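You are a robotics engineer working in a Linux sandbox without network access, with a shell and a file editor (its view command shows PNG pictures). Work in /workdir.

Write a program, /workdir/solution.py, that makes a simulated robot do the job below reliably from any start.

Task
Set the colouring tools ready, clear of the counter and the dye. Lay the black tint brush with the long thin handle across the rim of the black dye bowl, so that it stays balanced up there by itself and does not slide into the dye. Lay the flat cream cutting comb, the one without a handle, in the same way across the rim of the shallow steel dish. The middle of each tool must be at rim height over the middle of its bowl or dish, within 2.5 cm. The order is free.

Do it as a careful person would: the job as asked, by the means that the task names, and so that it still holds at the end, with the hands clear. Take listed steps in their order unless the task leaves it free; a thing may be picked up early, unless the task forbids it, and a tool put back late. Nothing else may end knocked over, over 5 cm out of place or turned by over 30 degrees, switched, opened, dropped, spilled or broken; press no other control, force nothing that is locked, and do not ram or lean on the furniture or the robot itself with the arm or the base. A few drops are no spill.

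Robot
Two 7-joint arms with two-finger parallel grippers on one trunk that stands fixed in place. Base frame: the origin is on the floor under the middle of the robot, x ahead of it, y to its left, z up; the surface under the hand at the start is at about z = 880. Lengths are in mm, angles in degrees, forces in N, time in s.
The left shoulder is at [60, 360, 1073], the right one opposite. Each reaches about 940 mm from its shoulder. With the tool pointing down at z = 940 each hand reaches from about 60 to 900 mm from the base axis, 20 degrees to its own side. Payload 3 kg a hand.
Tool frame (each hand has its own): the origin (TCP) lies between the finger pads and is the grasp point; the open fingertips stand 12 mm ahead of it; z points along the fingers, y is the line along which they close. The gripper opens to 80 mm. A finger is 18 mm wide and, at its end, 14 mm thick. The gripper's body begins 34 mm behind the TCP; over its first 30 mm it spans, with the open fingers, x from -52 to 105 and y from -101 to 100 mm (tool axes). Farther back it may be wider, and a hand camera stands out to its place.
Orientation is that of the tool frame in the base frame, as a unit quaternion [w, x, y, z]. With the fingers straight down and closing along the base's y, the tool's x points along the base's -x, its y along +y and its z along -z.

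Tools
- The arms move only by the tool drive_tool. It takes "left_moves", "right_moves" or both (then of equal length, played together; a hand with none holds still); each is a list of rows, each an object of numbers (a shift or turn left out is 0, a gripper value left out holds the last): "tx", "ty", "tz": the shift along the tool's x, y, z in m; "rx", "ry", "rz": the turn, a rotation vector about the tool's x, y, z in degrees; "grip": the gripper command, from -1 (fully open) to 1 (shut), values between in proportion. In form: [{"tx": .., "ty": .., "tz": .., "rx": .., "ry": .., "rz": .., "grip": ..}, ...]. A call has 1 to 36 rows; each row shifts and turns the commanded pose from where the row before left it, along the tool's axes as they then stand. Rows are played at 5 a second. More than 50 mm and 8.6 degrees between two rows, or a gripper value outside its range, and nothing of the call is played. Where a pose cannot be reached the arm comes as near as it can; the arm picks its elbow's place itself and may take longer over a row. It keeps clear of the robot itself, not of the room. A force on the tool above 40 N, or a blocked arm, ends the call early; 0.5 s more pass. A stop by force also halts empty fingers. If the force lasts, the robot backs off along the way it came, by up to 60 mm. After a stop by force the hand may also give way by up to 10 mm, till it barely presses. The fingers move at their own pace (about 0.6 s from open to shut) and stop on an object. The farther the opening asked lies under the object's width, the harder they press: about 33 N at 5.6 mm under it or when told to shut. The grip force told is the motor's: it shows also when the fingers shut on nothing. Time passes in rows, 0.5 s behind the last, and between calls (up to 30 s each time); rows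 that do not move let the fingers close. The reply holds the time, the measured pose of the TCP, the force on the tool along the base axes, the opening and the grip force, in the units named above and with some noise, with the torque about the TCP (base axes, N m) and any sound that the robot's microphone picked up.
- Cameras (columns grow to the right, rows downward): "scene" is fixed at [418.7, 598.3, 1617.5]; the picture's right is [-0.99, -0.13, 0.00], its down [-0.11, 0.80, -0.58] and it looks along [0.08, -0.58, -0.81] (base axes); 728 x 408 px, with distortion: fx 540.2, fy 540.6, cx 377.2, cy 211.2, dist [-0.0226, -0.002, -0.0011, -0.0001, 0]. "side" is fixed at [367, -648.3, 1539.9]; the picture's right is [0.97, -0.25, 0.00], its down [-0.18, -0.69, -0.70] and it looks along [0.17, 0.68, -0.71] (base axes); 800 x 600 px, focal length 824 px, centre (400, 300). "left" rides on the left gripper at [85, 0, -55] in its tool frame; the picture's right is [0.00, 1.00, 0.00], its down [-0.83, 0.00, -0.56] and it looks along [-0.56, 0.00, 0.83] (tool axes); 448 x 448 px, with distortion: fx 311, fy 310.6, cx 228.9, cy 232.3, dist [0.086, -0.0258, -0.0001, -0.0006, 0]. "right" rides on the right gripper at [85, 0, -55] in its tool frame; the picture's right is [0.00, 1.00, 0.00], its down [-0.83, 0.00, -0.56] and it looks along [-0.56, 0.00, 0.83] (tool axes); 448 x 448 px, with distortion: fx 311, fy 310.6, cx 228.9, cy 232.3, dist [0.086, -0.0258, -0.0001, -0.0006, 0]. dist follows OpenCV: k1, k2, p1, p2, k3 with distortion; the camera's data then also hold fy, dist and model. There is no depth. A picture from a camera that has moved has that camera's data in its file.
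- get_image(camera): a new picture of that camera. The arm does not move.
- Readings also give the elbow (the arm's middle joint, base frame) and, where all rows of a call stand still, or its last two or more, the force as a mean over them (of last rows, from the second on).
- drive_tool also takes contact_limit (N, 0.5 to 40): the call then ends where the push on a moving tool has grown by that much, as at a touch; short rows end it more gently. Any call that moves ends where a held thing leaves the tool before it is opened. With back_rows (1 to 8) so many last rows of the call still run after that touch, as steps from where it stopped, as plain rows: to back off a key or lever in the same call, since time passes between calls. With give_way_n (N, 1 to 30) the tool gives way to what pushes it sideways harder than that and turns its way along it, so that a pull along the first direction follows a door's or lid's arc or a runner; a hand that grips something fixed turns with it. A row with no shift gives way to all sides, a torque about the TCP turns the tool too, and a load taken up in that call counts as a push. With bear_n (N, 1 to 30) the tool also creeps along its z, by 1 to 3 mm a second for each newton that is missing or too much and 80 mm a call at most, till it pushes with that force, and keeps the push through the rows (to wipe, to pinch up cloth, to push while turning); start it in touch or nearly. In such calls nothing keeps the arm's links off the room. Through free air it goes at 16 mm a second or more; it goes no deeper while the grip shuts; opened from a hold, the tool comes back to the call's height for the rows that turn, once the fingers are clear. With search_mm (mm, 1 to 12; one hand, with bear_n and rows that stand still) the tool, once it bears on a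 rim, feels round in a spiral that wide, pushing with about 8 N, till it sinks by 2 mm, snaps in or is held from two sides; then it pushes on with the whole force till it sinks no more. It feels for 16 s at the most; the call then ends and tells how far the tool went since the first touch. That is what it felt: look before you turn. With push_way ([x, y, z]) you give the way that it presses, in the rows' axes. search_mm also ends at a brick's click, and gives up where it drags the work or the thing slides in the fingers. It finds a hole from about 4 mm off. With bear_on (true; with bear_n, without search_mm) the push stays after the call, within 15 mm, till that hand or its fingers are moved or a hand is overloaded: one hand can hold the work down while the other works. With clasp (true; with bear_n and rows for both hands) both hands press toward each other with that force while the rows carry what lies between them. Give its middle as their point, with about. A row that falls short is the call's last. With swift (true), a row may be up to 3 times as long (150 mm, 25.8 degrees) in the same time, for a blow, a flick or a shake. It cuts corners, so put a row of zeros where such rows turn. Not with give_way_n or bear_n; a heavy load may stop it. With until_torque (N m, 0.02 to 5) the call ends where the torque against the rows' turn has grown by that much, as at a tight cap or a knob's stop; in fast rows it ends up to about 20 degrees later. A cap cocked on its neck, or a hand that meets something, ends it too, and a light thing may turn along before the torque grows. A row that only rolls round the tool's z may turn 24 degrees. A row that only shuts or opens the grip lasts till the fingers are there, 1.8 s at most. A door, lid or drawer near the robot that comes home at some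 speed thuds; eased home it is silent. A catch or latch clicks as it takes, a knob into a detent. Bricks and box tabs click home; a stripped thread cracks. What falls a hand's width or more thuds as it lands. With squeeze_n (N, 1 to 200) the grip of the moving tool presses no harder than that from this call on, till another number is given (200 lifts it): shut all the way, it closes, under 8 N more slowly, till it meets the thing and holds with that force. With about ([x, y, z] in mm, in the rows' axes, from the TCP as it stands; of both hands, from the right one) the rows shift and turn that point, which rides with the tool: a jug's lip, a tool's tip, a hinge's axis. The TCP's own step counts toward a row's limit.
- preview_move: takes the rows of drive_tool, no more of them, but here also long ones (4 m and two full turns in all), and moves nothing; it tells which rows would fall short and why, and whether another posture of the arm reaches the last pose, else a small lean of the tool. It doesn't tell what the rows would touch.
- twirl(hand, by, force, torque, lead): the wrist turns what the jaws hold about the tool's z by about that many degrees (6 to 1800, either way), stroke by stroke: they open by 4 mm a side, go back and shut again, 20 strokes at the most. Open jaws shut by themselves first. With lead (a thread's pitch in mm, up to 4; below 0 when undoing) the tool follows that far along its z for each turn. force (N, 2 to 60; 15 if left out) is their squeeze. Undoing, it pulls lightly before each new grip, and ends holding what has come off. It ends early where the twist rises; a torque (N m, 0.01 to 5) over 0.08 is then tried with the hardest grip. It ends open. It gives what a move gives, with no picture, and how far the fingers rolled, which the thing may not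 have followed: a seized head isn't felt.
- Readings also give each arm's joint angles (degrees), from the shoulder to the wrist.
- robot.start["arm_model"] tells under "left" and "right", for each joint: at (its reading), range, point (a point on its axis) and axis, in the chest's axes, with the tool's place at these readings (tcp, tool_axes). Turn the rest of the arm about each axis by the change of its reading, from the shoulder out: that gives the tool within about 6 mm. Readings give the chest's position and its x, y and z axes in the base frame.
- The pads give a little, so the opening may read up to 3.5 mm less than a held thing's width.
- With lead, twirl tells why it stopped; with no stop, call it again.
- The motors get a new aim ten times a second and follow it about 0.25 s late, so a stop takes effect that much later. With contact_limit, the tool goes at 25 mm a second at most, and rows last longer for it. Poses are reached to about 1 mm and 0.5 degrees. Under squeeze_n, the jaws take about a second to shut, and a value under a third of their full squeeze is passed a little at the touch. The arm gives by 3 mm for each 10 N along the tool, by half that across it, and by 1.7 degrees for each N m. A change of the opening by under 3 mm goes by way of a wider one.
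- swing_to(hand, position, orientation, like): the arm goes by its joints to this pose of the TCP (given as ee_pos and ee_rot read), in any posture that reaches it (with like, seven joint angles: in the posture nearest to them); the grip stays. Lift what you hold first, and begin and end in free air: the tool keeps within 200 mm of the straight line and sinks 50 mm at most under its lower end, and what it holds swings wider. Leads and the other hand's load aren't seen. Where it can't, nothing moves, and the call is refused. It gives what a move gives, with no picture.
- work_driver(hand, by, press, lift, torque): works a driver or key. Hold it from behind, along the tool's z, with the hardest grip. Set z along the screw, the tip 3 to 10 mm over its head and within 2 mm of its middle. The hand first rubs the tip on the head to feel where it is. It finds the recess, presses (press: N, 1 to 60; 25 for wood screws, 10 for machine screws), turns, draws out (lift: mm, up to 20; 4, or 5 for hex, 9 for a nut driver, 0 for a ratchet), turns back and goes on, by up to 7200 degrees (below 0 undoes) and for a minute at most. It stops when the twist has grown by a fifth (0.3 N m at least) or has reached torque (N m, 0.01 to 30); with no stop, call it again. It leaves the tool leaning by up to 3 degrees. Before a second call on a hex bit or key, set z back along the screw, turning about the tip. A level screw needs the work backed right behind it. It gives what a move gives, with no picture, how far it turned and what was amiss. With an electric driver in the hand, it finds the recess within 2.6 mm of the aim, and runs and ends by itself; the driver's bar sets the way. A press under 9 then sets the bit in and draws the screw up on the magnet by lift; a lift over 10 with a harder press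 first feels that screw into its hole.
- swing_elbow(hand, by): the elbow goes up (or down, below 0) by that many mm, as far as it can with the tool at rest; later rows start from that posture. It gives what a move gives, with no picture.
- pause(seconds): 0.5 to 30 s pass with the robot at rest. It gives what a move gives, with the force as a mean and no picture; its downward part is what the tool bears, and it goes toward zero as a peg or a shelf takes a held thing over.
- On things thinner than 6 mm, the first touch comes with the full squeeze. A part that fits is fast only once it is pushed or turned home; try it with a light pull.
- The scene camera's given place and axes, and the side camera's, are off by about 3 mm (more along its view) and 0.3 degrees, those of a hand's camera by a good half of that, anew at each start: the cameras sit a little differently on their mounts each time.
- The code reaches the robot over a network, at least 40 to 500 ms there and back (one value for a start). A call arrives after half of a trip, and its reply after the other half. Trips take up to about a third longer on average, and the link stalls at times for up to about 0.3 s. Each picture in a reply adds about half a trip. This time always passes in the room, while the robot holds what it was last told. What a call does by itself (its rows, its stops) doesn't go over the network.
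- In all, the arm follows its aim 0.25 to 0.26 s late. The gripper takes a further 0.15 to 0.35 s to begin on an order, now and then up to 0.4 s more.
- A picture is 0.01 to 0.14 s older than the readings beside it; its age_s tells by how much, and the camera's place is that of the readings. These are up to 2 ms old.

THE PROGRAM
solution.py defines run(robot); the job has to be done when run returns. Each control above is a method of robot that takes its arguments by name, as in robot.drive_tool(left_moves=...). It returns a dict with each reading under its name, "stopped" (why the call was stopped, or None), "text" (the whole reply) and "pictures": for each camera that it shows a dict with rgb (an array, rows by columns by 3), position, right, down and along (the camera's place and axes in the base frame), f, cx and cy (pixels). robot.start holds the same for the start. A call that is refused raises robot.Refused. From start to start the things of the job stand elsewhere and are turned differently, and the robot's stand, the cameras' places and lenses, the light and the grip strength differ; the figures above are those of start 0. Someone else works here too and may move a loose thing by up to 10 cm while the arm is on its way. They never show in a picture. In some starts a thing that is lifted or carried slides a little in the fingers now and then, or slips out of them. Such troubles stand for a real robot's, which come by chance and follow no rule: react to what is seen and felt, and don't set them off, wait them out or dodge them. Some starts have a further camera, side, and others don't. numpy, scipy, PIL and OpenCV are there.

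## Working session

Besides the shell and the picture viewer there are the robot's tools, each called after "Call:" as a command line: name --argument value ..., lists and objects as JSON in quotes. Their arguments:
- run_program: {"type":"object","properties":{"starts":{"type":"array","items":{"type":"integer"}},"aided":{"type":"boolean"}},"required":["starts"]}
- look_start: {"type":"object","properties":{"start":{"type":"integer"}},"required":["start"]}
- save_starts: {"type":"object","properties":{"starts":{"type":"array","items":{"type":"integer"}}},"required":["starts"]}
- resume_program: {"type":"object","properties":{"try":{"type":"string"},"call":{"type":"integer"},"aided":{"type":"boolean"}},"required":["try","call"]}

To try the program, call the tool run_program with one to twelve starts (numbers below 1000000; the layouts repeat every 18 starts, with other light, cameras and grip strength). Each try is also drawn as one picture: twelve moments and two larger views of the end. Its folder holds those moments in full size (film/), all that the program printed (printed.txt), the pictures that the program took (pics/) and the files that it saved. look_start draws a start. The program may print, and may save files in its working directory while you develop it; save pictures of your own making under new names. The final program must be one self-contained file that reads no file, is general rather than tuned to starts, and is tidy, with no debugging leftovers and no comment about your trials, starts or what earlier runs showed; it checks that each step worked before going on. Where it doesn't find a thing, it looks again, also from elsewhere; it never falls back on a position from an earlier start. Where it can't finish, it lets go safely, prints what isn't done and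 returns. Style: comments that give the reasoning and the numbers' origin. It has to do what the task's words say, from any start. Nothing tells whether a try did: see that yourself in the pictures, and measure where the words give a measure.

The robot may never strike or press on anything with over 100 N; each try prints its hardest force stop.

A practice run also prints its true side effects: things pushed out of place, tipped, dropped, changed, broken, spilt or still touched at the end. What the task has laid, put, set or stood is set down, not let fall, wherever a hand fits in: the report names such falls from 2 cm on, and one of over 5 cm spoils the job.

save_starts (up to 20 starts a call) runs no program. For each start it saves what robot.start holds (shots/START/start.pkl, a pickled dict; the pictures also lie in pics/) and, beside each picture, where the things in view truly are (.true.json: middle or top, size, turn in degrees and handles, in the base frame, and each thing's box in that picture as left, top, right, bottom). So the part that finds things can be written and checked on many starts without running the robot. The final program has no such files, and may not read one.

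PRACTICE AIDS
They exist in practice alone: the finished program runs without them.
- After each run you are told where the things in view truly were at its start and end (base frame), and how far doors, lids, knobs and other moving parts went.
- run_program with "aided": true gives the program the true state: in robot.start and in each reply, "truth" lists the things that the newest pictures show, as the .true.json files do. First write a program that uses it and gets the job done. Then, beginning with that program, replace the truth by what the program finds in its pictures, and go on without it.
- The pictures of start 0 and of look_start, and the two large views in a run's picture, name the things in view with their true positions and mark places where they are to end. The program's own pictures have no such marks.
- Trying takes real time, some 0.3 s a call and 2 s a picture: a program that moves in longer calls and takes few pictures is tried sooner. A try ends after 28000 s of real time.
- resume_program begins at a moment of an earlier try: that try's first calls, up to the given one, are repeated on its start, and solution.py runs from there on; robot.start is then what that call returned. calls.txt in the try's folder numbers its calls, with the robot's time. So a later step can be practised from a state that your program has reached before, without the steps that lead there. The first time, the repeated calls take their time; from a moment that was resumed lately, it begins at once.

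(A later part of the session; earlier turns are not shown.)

```bash
cd /workdir; ls dev runs; wc -l dev/p*.py
```

```text
dev:
avg.py
base.py
build.sh
data.py
hm.py
log.py
old
old_p4.py
p1_see.py
p2_room.py
p3_plan.py
p4_do.py
st.py
sum13.py
t1.py
t10.py
t11.py
t12.py
t13.py
t2.py
t3.py
t4.py
t5.py
t6.py
t7.py
t8.py
t9.py
u.py
x1.py
x2.py
x3.py
x4.py

runs:
002_start0
003_start18
003_start19
003_start20
003_start21
003_start22
003_start23
004_start18
004_start25
005_start18
006_start26
006_start27
006_start28
006_start29
006_start30
006_start31
007_start18
007_start32
007_start33
007_start34
007_start35
007_start36
007_start37
007_start38
007_start39
007_start40
008_start43
008_start49
008_start52
008_start53
008_start55
008_start57
009_start41
009_start42
010_start44
010_start45
010_start46
010_start47
010_start48
010_start50
010_start51
010_start57
010_start61
010_start67
010_start70
010_start71
011_start46
012_start49
013_start45
013_start54
013_start56
013_start58
013_start59
013_start60
013_start61
013_start62
013_start67
013_start70
  355 dev/p1_see.py
  133 dev/p2_room.py
  255 dev/p3_plan.py
  341 dev/p4_do.py
 1084 total
```

```bash
cd /workdir; cat dev/p4_do.py
```

```text
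# ---------------------------------------------------------------------------------------- moving


class Setback(Exception):
    """A step did not work; the job goes on from a fresh survey."""


def row(shift, turn):
    return dict(zip(("tx", "ty", "tz", "rx", "ry", "rz"), map(float, (*shift / 1000, *turn))))


def turn_between(a, b):
    return Rotation.from_matrix(a.T @ b).as_rotvec(degrees=True)


class Arm:
    """A pose is (x, y, z, yaw, tilt). Rows add to the commanded pose, so that is kept, as aim."""

    def __init__(self, robot, name):
        self.robot, self.name, self.side = robot, name, 1 if name == "left" else -1
        self.shoulder = np.add(robot.start["chest position"], robot.start["arm_model"][name]["point"][0])
        self.rest = np.array([480, 400 * self.side, SURVEY_Z, 0, 0])  # out of the other hand's way and view
        self.aim = self.rest
        self.read(robot.start)
        self.aim = self.pose()

    def read(self, reply):
        w, x, y, z = reply[self.name + "_ee_rot"]
        self.axes = Rotation.from_quat([x, y, z, w]).as_matrix()
        self.position = np.array(reply[self.name + "_ee_pos"], float)
        self.opening = reply[self.name + "_grip_width"]
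        # The motor's force shows on nothing too; the thinnest grip reads 3.5 mm or more.
        self.holding = reply[self.name + "_grasp_force"] > 5 and self.opening > 2

    def pose(self):
        yaw = np.degrees(np.arctan2(-self.axes[0, 1], self.axes[1, 1]))
        yaw += 360 * np.round((self.aim[3] - yaw) / 360)
        return np.r_[self.position, yaw, np.degrees(np.arcsin(self.axes[2, 0]))]

    def at_height(self, z):
        return np.r_[self.aim[:2], z, self.aim[3:]]

    def rows_to(self, poses, step):
        """Rows through the poses, each of at most step mm and 6 degrees."""
        rows = []
        for pose in poses:
            change = pose - self.aim
            count = int(max(np.linalg.norm(change[:3]) / step, np.linalg.norm(change[3:]) / 6)) + 1
            for _ in range(count):
                axes, self.aim = hand_axes(*self.aim[3:]), self.aim + change / count
                rows.append(row(axes.T @ change[:3] / count, turn_between(axes, hand_axes(*self.aim[3:]))))
        return rows

    def play(self, rows, **options):
        """Play the rows; returns why they were stopped, or None."""
        for first in range(0, len(rows), 36):
            try:
                reply = self.robot.drive_tool(**{self.name + "_moves": rows[first:first + 36]}, **options)
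            except self.robot.Refused as refusal:
                self.aim = self.pose()
                raise Setback(f"the {self.name} arm refused: {refusal}") from refusal
            self.read(reply)
            if reply["stopped"]:
                self.aim = self.pose()
                return reply["stopped"]
        return None

    def move(self, *poses, step=30):
        """Go through the poses, and see that the last is reached."""
        rows = self.rows_to(poses, step)
        for _ in range(3):
            stopped = self.play(rows)
            if stopped:
                raise Setback(f"the {self.name} arm was stopped: {stopped}")
            shift, turn = self.aim[:3] - self.position, turn_between(self.axes, hand_axes(*self.aim[3:]))
            # Poses are reached to 1 mm and 0.5 degrees; a few times that is drift, and more is a limit.
            miss = max(np.linalg.norm(shift), np.linalg.norm(turn) / 0.5)
            if miss < 3.5:
                return
            if miss > 16:
                break
            rows = [row(self.axes.T @ shift, turn)]
        self.aim = self.pose()
        raise Setback(f"the {self.name} arm fell short")

    def feel_down(self, z):
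        """Go down to z unless something is touched first; returns the height of that touch, or None.

        The last 20 mm are made at 3 mm/s and end at 1.5 N, just above the noise, since little more
        would tip a vessel by its rim. The hand ends 0.6 mm higher, where its fingers move freely.
        """
        touch = None
        for height, step, limit in ((z + 20, 2, 2), (z, 0.6, 1.5)):
            if self.aim[2] > height and self.play(self.rows_to([self.at_height(height)], step), contact_limit=limit):
                z = touch = self.position[2]
                break
        for _ in range(4):
            error = z + 0.6 - self.position[2]
            if abs(error) < 0.35:
                break
            self.play(self.rows_to([self.at_height(self.aim[2] + error)], 5))
        return touch

    def set_opening(self, opening):
        self.play([{"grip": float(1 - opening / 40)}, {}])

    def raise_elbow(self):
        """The elbow creeps outward and down with every round trip, toward the shoulder's limits."""
        with contextlib.suppress(self.robot.Refused):
            self.read(self.robot.swing_elbow(hand=self.name, by=200))

    def look(self):
        data = self.robot.get_image(camera=self.name)["pictures"][self.name]
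        return Picture(data, (self.position, self.axes, self.opening))

    def sweep(self, x):
        """Pictures across this hand's half of the counter, 70 mm apart: a fifth of their height, good for stereo."""
        pictures = []
        for y in range(380, 29, -70):
            self.move(np.array([x, self.side * y, SURVEY_Z, 0, 5]))
            pictures.append(self.look())
        self.move(self.rest)
        return pictures


# --------------------------------------------------------------------------------------- the job

TOLERANCE = 17  # the 25 mm asked, less what the cameras may be off
TRIES = 8  # for each tool; a mishap takes one or two


class Job:
    def __init__(self, robot):
        self.arms = [Arm(robot, "left"), Arm(robot, "right")]
        self.room = None
        self.last_at = {}  # where each tool was last seen or held
        self.fallen = set()  # the tools that have left the hand unasked and not been picked up since
        self.failures = collections.Counter()

    def run(self):
        tries = dict.fromkeys(JOBS, TRIES)
        undone = list(JOBS)
        while True:
            try:
                self.survey()
                undone, seen = [job for job in JOBS if not self.done(*job)], True
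            except Setback as setback:
                print(f"The survey failed: {setback}.")
                seen = False
            job = next((job for job in undone if tries[job]), None)
            if job is None:
                break
            tries[job] -= 1
            try:
                if seen:
                    self.transfer(*job)
            except Setback as setback:
                print(f"The {job[0].name} is not laid yet: {setback}.")
        for tool, vessel in undone:
            print(f"Not done: the {tool.name} is not seen to lie across the middle of the {vessel.name}.")

    def done(self, tool, vessel):
        place, rim = self.room.places.get(tool), self.room.places.get(vessel)
        if not place or not rim:
            return False
        offset = place.position - rim.position
        # Within what the fit is good to, it must lie level and on the rim: not in the vessel, nor on something else.
        return np.hypot(*offset[:2]) < TOLERANCE and abs(offset[2]) < 7 and abs(place.pitch) < 4

    def survey(self):
        for arm in self.arms:
            self.park(arm)
        cameras = [arm.sweep(550) for arm in self.arms]
        room = Room([pair for pictures in cameras for pair in zip(pictures, pictures[1:])])
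        room.find_things(cameras, {})
        if self.fallen or len(room.places) < 2 * len(JOBS):
            # Look from farther out and farther back as well, and for tools that do not lie level.
            cameras = [pictures + arm.sweep(630) + arm.sweep(460) for arm, pictures in zip(self.arms, cameras)]
            doubtful = [tool for tool in self.last_at if tool in self.fallen or tool not in room.places]
            room.find_things(cameras, {tool: self.last_at[tool] for tool in doubtful})
        self.last_at.update({tool: place.position for tool, place in room.places.items() if not tool.round})
        self.room = room

    def glide(self, arm, goal):
        """Bring the empty hand to a pose by a way that would be clear even at the lower end's height."""
        start = arm.aim
        carrier = Carrier(arm, max(start[4], goal[4], key=abs), arm.opening)
        path = plan_path(self.room, carrier, start[:4], np.r_[goal[:2], min(start[2], goal[2]), goal[3]])
        if path is None:
            raise Setback(f"there is no clear way for the {arm.name} hand")
        poses = np.linspace(start, goal, max(len(path), 2))
        poses[:, [0, 1, 3]] = path[:, [0, 1, 3]]
        arm.move(*poses[1:])

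    def park(self, arm):
        if self.room:
            with contextlib.suppress(Setback):
                self.glide(arm, arm.rest)
        # With no map or no way through it, go straight up as far as the arm will, and then across.
        if arm.aim[2] < SURVEY_Z - 5:
            arm.play(arm.rows_to([arm.at_height(SURVEY_Z)], 15))
            arm.aim = arm.pose()
        arm.move(arm.rest)
        arm.raise_elbow()
        if arm.opening < 75:
            arm.set_opening(80)

    def transfer(self, tool, vessel):
        """Lay the tool across the vessel. If it is propped up, or no one grip serves at both ends of
        the way, lay it flat on a free part of the counter instead, for the next try. If there is no
        room to grip it at all, slide it out."""
        room = self.room
        for thing in (tool, vessel):
            if thing not in room.places:
                raise Setback(f"the {thing.name} is not to be seen")
        place, rim = room.places.pop(tool), room.places[vessel]
        plan_to = functools.partial(plan_transfer, room, self.arms, place, failures=self.failures)
        direct = not place.propped and plan_to(spots_across(rim))
        plan = direct or plan_to(spots_aside(room, tool, rim.position))
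        if not plan and place.position[2] < COUNTER_Z + 1:
            plan = plan_to(spots_free(room, self.arms, place), sliding=True)
        if not plan:
            raise Setback("there is no clear grip on it")
        grip, pick, way, lay = plan
        watch = direct and self.post_watcher(grip, place, rim, np.vstack([way, lay]))
        try:
            self.reach_for(grip, pick)
            if grip.sliding:
                self.slide(grip, way)
            else:
                self.pick(grip, place, way[0])
                if not self.carry(grip, way, lay) or (watch and not watch()):
                    self.put_aside(grip, rim)
        except Setback:
            self.failures[grip.key] += 1
            if grip.arm.holding:  # set it down on whatever is below, rather than drop it
                grip.arm.feel_down(COUNTER_Z + grip.loaded.tcp[2] - 3)
            raise
        finally:
            self.let_go(grip)

    def post_watcher(self, grip, place, rim, way):
        """Let the idle hand watch the vessel, which the working hand hides from its own camera and
        which someone may move. Returns a function that tells whether it is still in place."""
        arm, watcher = grip.arm, next(other for other in self.arms if other is not grip.arm)
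        self.glide(watcher, plan_viewpoint(self.room, watcher, rim, grip.loaded, way))
        before = watcher.look()
        before.mark(place.hull(3), HIDDEN)
        if not still_fits(before, rim):
            raise Setback(f"the {rim.thing.name} has been moved")

        def watch():
            after = watcher.look()
            after.mark(self.held(grip).hull(6), HIDDEN)
            for part in hand_parts(arm.opening):
                after.mark(arm.position + part @ arm.axes.T, HIDDEN)
            return stands_still(before, after, rim)

        return watch

    @staticmethod
    def held(grip):
        """The place of a tool that is held level."""
        yaw = grip.arm.aim[3]
        return Place(grip.tool, grip.arm.position - turn_z(yaw) @ grip.loaded.tcp, yaw - grip.flip)

    def reach_for(self, grip, state):
        """Bring the fingers down beside the tool, or onto its back for a sliding grip."""
        arm, pose = grip.arm, grip.empty.pose(state)
        arm.set_opening(grip.opening)
        self.glide(arm, pose + [0, 0, HOVER, 0, 0])
        # At a tool on the counter the fingers feel for their height; on a rim there may be nothing to feel.
        touch = arm.feel_down(pose[2] - 3 * (state[2] < COUNTER_Z + 1))
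        if touch and touch > pose[2] + abs(grip.depth) + 2.5:
            raise Setback("a finger came down on something")
        if grip.sliding and (not touch or touch < pose[2] - 2):
            raise Setback("the fingers did not come down on it")

    @staticmethod
    def slide(grip, way):
        """Draw the tool over the counter with 4 N on its back: the pads hold it better than the wood does."""
        arm = grip.arm
        poses = np.array([grip.loaded.pose(state) for state in way[1:]])
        poses[:, 2] = arm.aim[2]
        stopped = arm.play([{}] * 5 + arm.rows_to(poses, 5), bear_n=4)  # a second at rest builds up the push
        arm.aim = arm.pose()
        if stopped:
            raise Setback(f"the {arm.name} arm was stopped: {stopped}")

    def pick(self, grip, place, lifted):
        arm = grip.arm
        if not place.propped:
            # The fingers would not notice if someone had moved it along its own length meanwhile.
            picture = arm.look()
            self.room.mark_vessels([picture])
            if not still_fits(picture, place):
                raise Setback("it has been moved")
        arm.set_opening(0)
        if not arm.holding or abs(arm.opening - grip.width) > 5 + grip.depth:  # the pads give by up to 3.5 mm
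            raise Setback("the fingers did not close on it")
        self.fallen.add(grip.tool)  # until it is let go on purpose
        arm.move(grip.empty.pose(lifted), step=8)

    def carry(self, grip, way, goal):
        """Take the tool along the way and lower it at the goal; returns whether it was felt to rest."""
        arm = grip.arm
        try:
            arm.move(*map(grip.loaded.pose, way))
            touch = arm.feel_down(grip.loaded.pose(goal)[2] - 3)
        finally:
            self.last_at[grip.tool] = self.held(grip).position
        if not arm.holding:
            raise Setback("it slipped from the fingers")
        return touch is not None

    def put_aside(self, grip, rim):
        """The vessel is not where it was. It may be up to 100 mm away, so lay the tool on the counter beyond that."""
        arm, room, vessel = grip.arm, self.room, rim.thing
        print(f"The {vessel.name} is no longer under the {grip.tool.name}, which is put aside.")
        room.places[vessel] = Place(Vessel(vessel.name, vessel.radius + 100, vessel.rim_z - COUNTER_Z, 0), rim.position)
        start = np.r_[self.held(grip).position[:2], vessel.rim_z + LIFT, arm.aim[3]]
        arm.move(grip.loaded.pose(start), step=8)
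        cost, goal = grip.best_state(room, grip.loaded, spots_aside(room, grip.tool, rim.position), start[3])
        way = plan_path(room, grip.drooping, start, np.r_[goal[:2], start[2], goal[3]], True) if cost < np.inf else None
        if way is None:
            raise Setback("there is no free place for it")
        self.carry(grip, way, goal)

    def let_go(self, grip):
        """Open just enough to clear the tool by 7 mm a side, and rise straight up from it."""
        arm = grip.arm
        if arm.holding:
            arm.set_opening(arm.opening + 15)
            self.fallen.discard(grip.tool)
        arm.move(arm.at_height(min(arm.aim[2] + HOVER, SURVEY_Z)), step=12)


def run(robot):
    Job(robot).run()
```

```bash
cd /workdir; cat dev/p1_see.py
```

```text
"""Lay the cutting comb across the steel dish and the tint brush across the dye bowl.

Both hand cameras survey the counter from above. The four things are found by their outlines, and
stereo maps everything else, so that grips and ways can be chosen clear of it. One tool is then laid
while the other hand watches the vessel. Whatever came of that, the next survey tells what is left
to do: it is the check of the work and the way back from every mishap.

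Lengths are in mm, angles in degrees and forces in N, in the base frame unless said otherwise.
"""
import collections
import contextlib
import functools
import itertools

import cv2
import numpy as np
from scipy import ndimage, sparse
from scipy.sparse.csgraph import dijkstra
from scipy.spatial import cKDTree
from scipy.spatial.transform import Rotation

COUNTER_Z = 880.0  # from the robot's description; the fingers still feel for the counter


def turn_z(angle):
    return Rotation.from_euler("z", angle, degrees=True).as_matrix()


def turn_y(angle):
    return Rotation.from_euler("y", angle, degrees=True).as_matrix()


# ------------------------------------------------------------------------------------ the things


class Tool:
    """A flat tool. u runs along it from its middle; profile gives the half width at each u."""

    round = False

    def __init__(self, name, length, profile, thickness, sites, colour, faint, period, sure):
        self.name, self.length, self.thickness, self.period = name, length, thickness, period
        self.sites = sites  # where it can be gripped, each with a cost for being awkward
        self.colour = np.float32(colour)  # the mix of log R, G, B in which it outshines the counter
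        self.faint = faint  # a step per mm of that mix below which an edge counts as grain
        self.sure = sure  # the outline score from which it counts as found
        self.profile = np.array(profile, float)
        self.width = 2 * self.profile[:, 1].max()
        corners = np.vstack([self.profile * [1, -1], self.profile[::-1]])
        points, normals = [], []
        for a, b in zip(corners, np.roll(corners, -1, axis=0)):
            count = int(np.linalg.norm(b - a) / 3.5) + 1
            points += [a + (b - a) * (k + 0.5) / count for k in range(count)]
            normals += [np.array([a[1] - b[1], b[0] - a[0]]) / np.linalg.norm(b - a)] * count
        self.points, self.normals = np.array(points), np.array(normals)
        # The short ends alone fix the place along the tool, so they count three times.
        self.weights = 1 + 2 * np.abs(self.normals[:, 0])
        self.sides = (self.points[:, 1] > 0).astype(int)
        self.outline_z = thickness - 1
        self.footprint = np.array([(u, v * self.width / 2, 0)
                                   for u in np.linspace(-length / 2, length / 2, 13) for v in (-1, 0, 1)])

    def width_at(self, u):
        return 2 * np.interp(u, *self.profile.T)


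class Vessel:
    """A round vessel, known by the circle of its rim."""

    round = True
    outline_z = 0

    def __init__(self, name, radius, height, sure):
        self.name, self.radius, self.rim_z, self.sure = name, radius, COUNTER_Z + height, sure
        a = np.radians(np.arange(0, 360, 4))
        self.normals = np.stack([np.cos(a), np.sin(a)], 1)
        self.points = radius * self.normals
        self.weights, self.sides = np.ones(len(a)), np.zeros(len(a), int)


# The sizes are those of the things themselves. The brush's outline is its black part: the handle,
# the shoulder and the head, whose parallel sides are the best place to hold it; the tapering handle
# and the bristles beyond the head serve where those are out of reach. It is darker than the counter,
# and less red. The comb is about as bright as the counter but greener; it can be held anywhere, best
# near its middle. An outline scores 1 if all of it lies on sharp edges; wood grain and clutter give
# up to 0.45 for the dark things and 0.35 for the light ones.
BRUSH = Tool("tint brush", 199, [(-99.5, 2), (20, 6), (50, 19), (70, 19)], 6,
             sites={60: 0.0, 70: 0.4, 5: 1.0, -15: 1.5, 85: 2.0, -35: 2.5, -55: 4.0},
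             colour=(-1.5, 0, 0.5), faint=0.08, period=360, sure=0.48)
COMB = Tool("cutting comb", 185, [(-92.5, 14.5), (92.5, 14.5)], 4,
            sites={u: (u / 60) ** 2 for u in range(-75, 76, 15)},
            colour=(-1.5, 2.6, -1.0), faint=0.02, period=180, sure=0.45)
BOWL = Vessel("dye bowl", 60.5, 56, sure=0.55)
DISH = Vessel("steel dish", 58.5, 31, sure=0.38)
# The comb goes first: the brush, once laid, lies higher and would be more in the way.
JOBS = ((COMB, DISH), (BRUSH, BOWL))

UPWARD = 2.5  # heights are known better than places, so 1 mm above a thing counts as 2.5 beside it


class Place:
    """Where a thing is: the middle of a vessel's rim, or of a tool's underside with its heading and
    its pitch (above 0 where its +u end is the higher)."""

    def __init__(self, thing, position, heading=0.0, pitch=0.0, score=1.0):
        self.thing, self.position = thing, np.array(position, float)
        self.heading, self.pitch, self.score = heading, pitch, score
        self.axes = turn_z(heading) @ turn_y(-pitch)
        self.propped = False  # whether it lies otherwise than level on the counter or on a rim

    def distance(self, points):
        """How far the points are from the thing and from the space under it."""
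        d = points - self.position.astype(np.float32)
        if self.thing.round:
            aside, above = np.hypot(d[..., 0], d[..., 1]) - self.thing.radius - 2, d[..., 2]
            # Fingertips may dip 18 mm inside the rim: that is above the dye and the dish's floor.
            inside = np.minimum(-aside - 8, above + 18)
        else:
            u, v, above = np.moveaxis(d @ self.axes.astype(np.float32), -1, 0)
            aside = np.hypot(np.maximum(np.abs(u) - self.thing.length / 2, 0),
                             np.maximum(np.abs(v) - self.thing.width / 2, 0))
            above, inside = above - self.thing.thickness - 2, 0
        return np.maximum(np.hypot(np.maximum(aside, 0), UPWARD * np.maximum(above, 0)), inside)

    def hull(self, margin):
        """The corners of a convex body round the thing."""
        thing = self.thing
        if thing.round:
            # Both vessels narrow to about four fifths at the foot.
            rings = ((thing.radius + margin, 0), (0.8 * thing.radius + margin, COUNTER_Z - thing.rim_z))
            return self.position + [(*(r * n), z) for r, z in rings for n in thing.normals[::3]]
        u, v = thing.length / 2 + margin, thing.width / 2 + margin
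        corners = itertools.product((-u, u), (-v, v), (0, thing.thickness))
        return self.position + np.array(list(corners)) @ self.axes.T


# ---------------------------------------------------------------------------------------- seeing

HIDDEN, OPEN, VESSEL = 0, 1, 2


class Picture:
    """A picture with its camera; zones tells of each pixel what is known to lie there."""

    def __init__(self, data, hand):
        self.data, self.rgb = data, np.asarray(data["rgb"])
        # Steps of the logarithm do not change with the light or the camera's colour cast.
        self.log = np.log(self.rgb.astype(np.float32) + 10)
        self.position, self.right, self.down, self.along = (
            np.asarray(data[key], float) for key in ("position", "right", "down", "along"))
        self.zones = np.full(self.rgb.shape[:2], HIDDEN, np.uint8)
        self.zones[2:-2, 2:-2] = OPEN
        # The camera's own fingers, each a tip and a thicker root, with 2 to 3 mm to spare.
        position, axes, opening = hand
        for side, (across, along) in itertools.product((-1, 1), (((-2, 17), (14, -8)), ((4, 30), (-6, -40)))):
            box = [(x, side * (opening / 2 + y), z) for x in (-12, 12) for y in across for z in along]
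            self.mark(position + np.array(box) @ axes.T, HIDDEN)

    def pixels(self, points):
        d = points - self.position
        depth = np.maximum(d @ self.along, 1e-3)
        x, y = d @ self.right / depth, d @ self.down / depth
        k1, k2, p1, p2, k3 = self.data.get("dist", np.zeros(5))
        # Far outside the picture the lens's polynomial would fold back, so it is held still there.
        xc, yc = np.clip(x, -0.9, 0.9), np.clip(y, -0.9, 0.9)
        r2 = xc * xc + yc * yc
        gain = 1 + r2 * (k1 + r2 * (k2 + r2 * k3))
        x = x * gain + 2 * p1 * xc * yc + p2 * (r2 + 2 * xc * xc)
        y = y * gain + 2 * p2 * xc * yc + p1 * (r2 + 2 * yc * yc)
        u = self.data["f"] * x + self.data["cx"]
        v = self.data.get("fy", self.data["f"]) * y + self.data["cy"]
        return np.clip(np.stack([u, v], -1), -5000, 5000).astype(np.float32)

    def silhouette(self, hull):
        mask = np.zeros_like(self.zones)
        cv2.fillConvexPoly(mask, cv2.convexHull(np.round(self.pixels(hull)).astype(np.int32)), 1)
        return mask > 0

    def mark(self, hull, zone):
        self.zones[self.silhouette(hull) & (self.zones != HIDDEN)] = zone

    def covers(self, hull, points):
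        """Which of the points lie in line with the convex body, seen from this camera."""
        pixels = np.clip(np.round(self.pixels(points)).astype(int), 0, np.array(self.zones.shape[::-1]) - 1)
        return self.silhouette(hull)[pixels[..., 1], pixels[..., 0]]

    def sample(self, image, points):
        pixels = self.pixels(points)
        return (cv2.remap(image, pixels, None, cv2.INTER_LINEAR),
                cv2.remap(self.zones, pixels, None, cv2.INTER_NEAREST))

    def slopes(self, grid, step):
        """The picture thrown on a level grid: its slopes along x and y for each colour, and its zones."""
        plan, zones = self.sample(self.log, grid)
        plan = cv2.GaussianBlur(plan, (0, 0), max(0.8, 0.9 / step))
        # An edge is blurred over some 1.5 mm; a coarser grid takes all of it in one step.
        gx, gy = (np.gradient(plan, axis=k) / np.float32(min(step, 1.5)) for k in (0, 1))
        return gx, gy, zones * cv2.erode(np.minimum(zones, OPEN), np.ones((5, 5), np.uint8))


def level_grid(middle, z, counts, step):
    x, y = np.meshgrid(*(c + np.arange(-n, n + 1) * step for c, n in zip(middle, counts)), indexing="ij")
    return np.dstack([x, y, np.full_like(x, z)])


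def edge_field(pictures, thing, grid, step):
    """The mean over the pictures of the edges on a level grid. Edges that really lie at the grid's
    height agree and stay; those above or below it blur away.

    Against the counter a tool's edge has a known sign: layers 0 and 1 point into the tool. Against
    black dye or shining steel it has not, nor has a rim: layers 2 and 3 hold the doubled angle of
    such edges. Layer 4 tells where anything is seen at all.
    """
    total = np.zeros((5, *grid.shape[:2]), np.float32)
    for picture in pictures:
        gx, gy, zones = picture.slopes(grid, step)
        unsigned = zones != HIDDEN if thing.round else zones == VESSEL
        xx, yy, xy = (np.einsum("ijc,ijc->ij", a, b) / 3 for a, b in ((gx, gx), (gy, gy), (gx, gy)))
        total[2:4] += np.array([xx - yy, 2 * xy]) * (unsigned / (xx + yy + 0.03 ** 2))  # 0.03: the grain
        if not thing.round:
            slope = np.array([gx @ thing.colour, gy @ thing.colour])
            total[:2] += slope * ((zones == OPEN) / np.sqrt((slope ** 2).sum(0) + thing.faint ** 2))
        total[4] += zones != HIDDEN
    return total / np.maximum(total[4], 1)


def match(pictures, thing, middle, span, poses, step):
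    """The places within span of middle where the thing's outline fits best, the best first.

    poses lists the (z, heading, pitch) to try. A tool scores as the worse of its two long sides,
    which a single long edge such as the counter's cannot feign. Only the comb on its dish scores as
    their mean, since its toothed side shows poorly against the steel.
    """
    weights = np.float32(thing.weights)
    counts = (np.array(span) / step).astype(int)
    rows, columns = 2 * counts + 1
    reach = int(np.linalg.norm(thing.points, axis=1).max() / step) + 2
    base_z = poses[0][0] + thing.outline_z

    @functools.lru_cache(None)
    def layer(k):
        return edge_field(pictures, thing, level_grid(middle, base_z + 2 * step * k, counts + reach, step), step)

    best, choice = np.full((rows, columns), -1.0), np.zeros((rows, columns), int)
    mass = np.bincount(thing.sides, weights)[:, None, None]
    for index, (z, heading, pitch) in enumerate(poses):
        points = thing.points @ (turn_z(heading) @ turn_y(-pitch))[:, :2].T + [0, 0, z - poses[0][0]]
        cells = np.round(points / [step, step, 2 * step]).astype(int) + [reach, reach, 0]
        nx, ny = turn_z(heading)[:2, :2] @ thing.normals.T
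        mixes = np.float32(np.array([nx, ny, nx * nx - ny * ny, 2 * nx * ny]) * weights).T
        fit, seen = np.zeros((2, len(mass), rows, columns), np.float32)
        for (i, j, k), mix, weight, side in zip(cells, mixes, weights, thing.sides):
            window = layer(k)[:, i:i + rows, j:j + columns]
            fit[side] += np.einsum("c,cij->ij", mix, window[:4])
            seen[side] += weight * window[4]
        # Up to 40 % of the outline may be out of sight without loss.
        sides = fit / np.maximum(seen, 0.6 * mass)
        score = sides.mean(0) if (thing, z, pitch) == (COMB, DISH.rim_z, 0) else sides.min(0)
        choice[score > best] = index
        best = np.maximum(best, score)
    peaks = np.argwhere(best == ndimage.maximum_filter(best, int(40 / step)))
    places = []
    for i, j in sorted(peaks, key=lambda peak: -best[tuple(peak)])[:20]:
        z, heading, pitch = poses[choice[i, j]]
        x, y = middle[:2] + (np.array([i, j]) - counts) * step
        places.append(Place(thing, (x, y, z), heading, pitch, best[i, j]))
    return places


def refine(cameras, place, leaning):
    """Fit a rough place finely. The two cameras disagree by up to 5 mm, which would blur their
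    mean, so each is fitted alone."""
    turns = [0] if place.thing.round else np.arange(-2.25, 2.3, 0.75)
    rises, tips = ((0, -6, -3, 3, 6), (0, -3, -1.5, 1.5, 3)) if leaning else ([0], [0])
    poses = [(place.position[2] + rise, place.heading + turn, place.pitch + tip)
             for rise, turn, tip in itertools.product(rises, turns, tips)]
    fits = [match(pictures, place.thing, place.position, (7, 7), poses, 0.9)[0] for pictures in cameras]
    best = max(fits, key=lambda fit: fit.score)
    if best.score > 0:
        weights = [max(fit.score - 0.7 * best.score, 0) for fit in fits]
        best.position = np.average([fit.position for fit in fits], axis=0, weights=weights)
    return best


def locate(cameras, thing, middle, span, poses, possible, leaning=False):
    """The best place of the thing that is possible, or None. cameras holds each camera's pictures."""
    rough = match(sum(cameras, []), thing, np.asarray(middle, float), span, poses, 2.5)
    places = [refine(cameras, place, leaning) for place in list(filter(possible, rough))[:3]]
    return max(places, key=lambda place: place.score, default=None)


def teeth_misfit(picture, place):
    """Over how many mm the teeth of the comb between the fingers belie its place along its own axis.

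    From so close the camera shows little more than the 90 mm on its side of the fingers. They hold
    an end of the comb, or else its middle, where the teeth change from 3.3 to 1.9 mm apart.
    """
    step = 0.25
    u = np.arange(-200, 200, step)
    grid = place.position + np.dstack(np.broadcast_arrays(u[:, None], np.arange(-8, 9), 3)) @ place.axes.T
    strip, zones = picture.sample(picture.log, grid)
    # The fine teeth need 3 pixels each to show.
    pixels_per_mm = np.linalg.norm(np.gradient(picture.pixels(grid[:, 8]), step, axis=0), axis=1)
    sharp = ndimage.binary_erosion((zones[:, 8] != HIDDEN) & (pixels_per_mm > 1.6), iterations=4)
    slope = np.gradient(strip.mean((1, 2)), step) * sharp
    coarse, fine = (np.abs(ndimage.gaussian_filter1d(slope * np.exp(1j * w * u), 2 / step)) / w
                    for w in 2 * np.pi / np.array([3.3, 1.9]))
    # Teeth ripple the log shade by about 0.1, and wood by a hundredth of that.
    seen = np.sign(coarse - fine) * (np.maximum(coarse, fine) > 0.02)
    shifts = np.arange(-105, 106)
    along = u - shifts[:, None]
    expected = np.sign(along) * (np.abs(along) < COMB.length / 2)
    misfits = np.min([((way * expected != seen) & sharp).sum(1) * step for way in (-1, 1)], axis=0)
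    return misfits[np.abs(shifts) <= 7].min() - misfits.min()


def still_fits(picture, place):
    """Whether no place within 100 mm, as far as a thing may be moved, fits a picture clearly better.
    The margins are about half of what a shift by 25 mm makes."""
    if place.thing is COMB:  # its outline is the same all along
        return teeth_misfit(picture, place) < 9
    poses = [(place.position[2], place.heading, 0)]
    spans = (8 if place.thing.round else 11, 105)  # seen from close by, a tool seems up to 10 mm off
    here, best = (match([picture], place.thing, place.position, (span, span), poses, 1.5)[0] for span in spans)
    return here.score > best.score - 0.1


def stands_still(before, after, place):
    """Whether a vessel is still where it was, told from two pictures from the same viewpoint.

    A rim that is mostly hidden is hard to know by its circle, so the vessel's whole look in the
    first picture is sought in the second, as far as 110 mm around. It correlates by about 0.9 with
    itself and by 0.4 at most with other things.
    """
    step, half, around = 1.5, 56, 74
    grid = level_grid(place.position, place.position[2], (half + around,) * 2, step)
    fields, seen = [], []
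    for picture in (before, after):
        gx, gy, zones = picture.slopes(grid, step)
        slope = np.dstack([gx.mean(2), gy.mean(2)])
        seen.append(np.float32(zones != HIDDEN))
        fields.append(slope / np.sqrt((slope ** 2).sum(2, keepdims=True) + 0.03 ** 2) * seen[-1][..., None])
    inner = (slice(around, -around),) * 2
    mask = (seen[0] * before.covers(place.hull(4), grid))[inner]
    template = fields[0][inner] * mask[..., None]
    energy = (template ** 2).sum(2)

    def correlate(image, kernel):
        return cv2.matchTemplate(np.float32(image), np.float32(kernel), cv2.TM_CCORR)

    least = 0.2 * energy.sum() + 1e-6  # less than a fifth of the vessel proves little
    score = correlate(fields[1], template) / np.sqrt(
        np.maximum(correlate(seen[1], energy), least) * np.maximum(correlate((fields[1] ** 2).sum(2), mask), least))
    here = score[around - 4:around + 5, around - 4:around + 5].max()
    return here > max(0.55, score.max() - 0.03)
```

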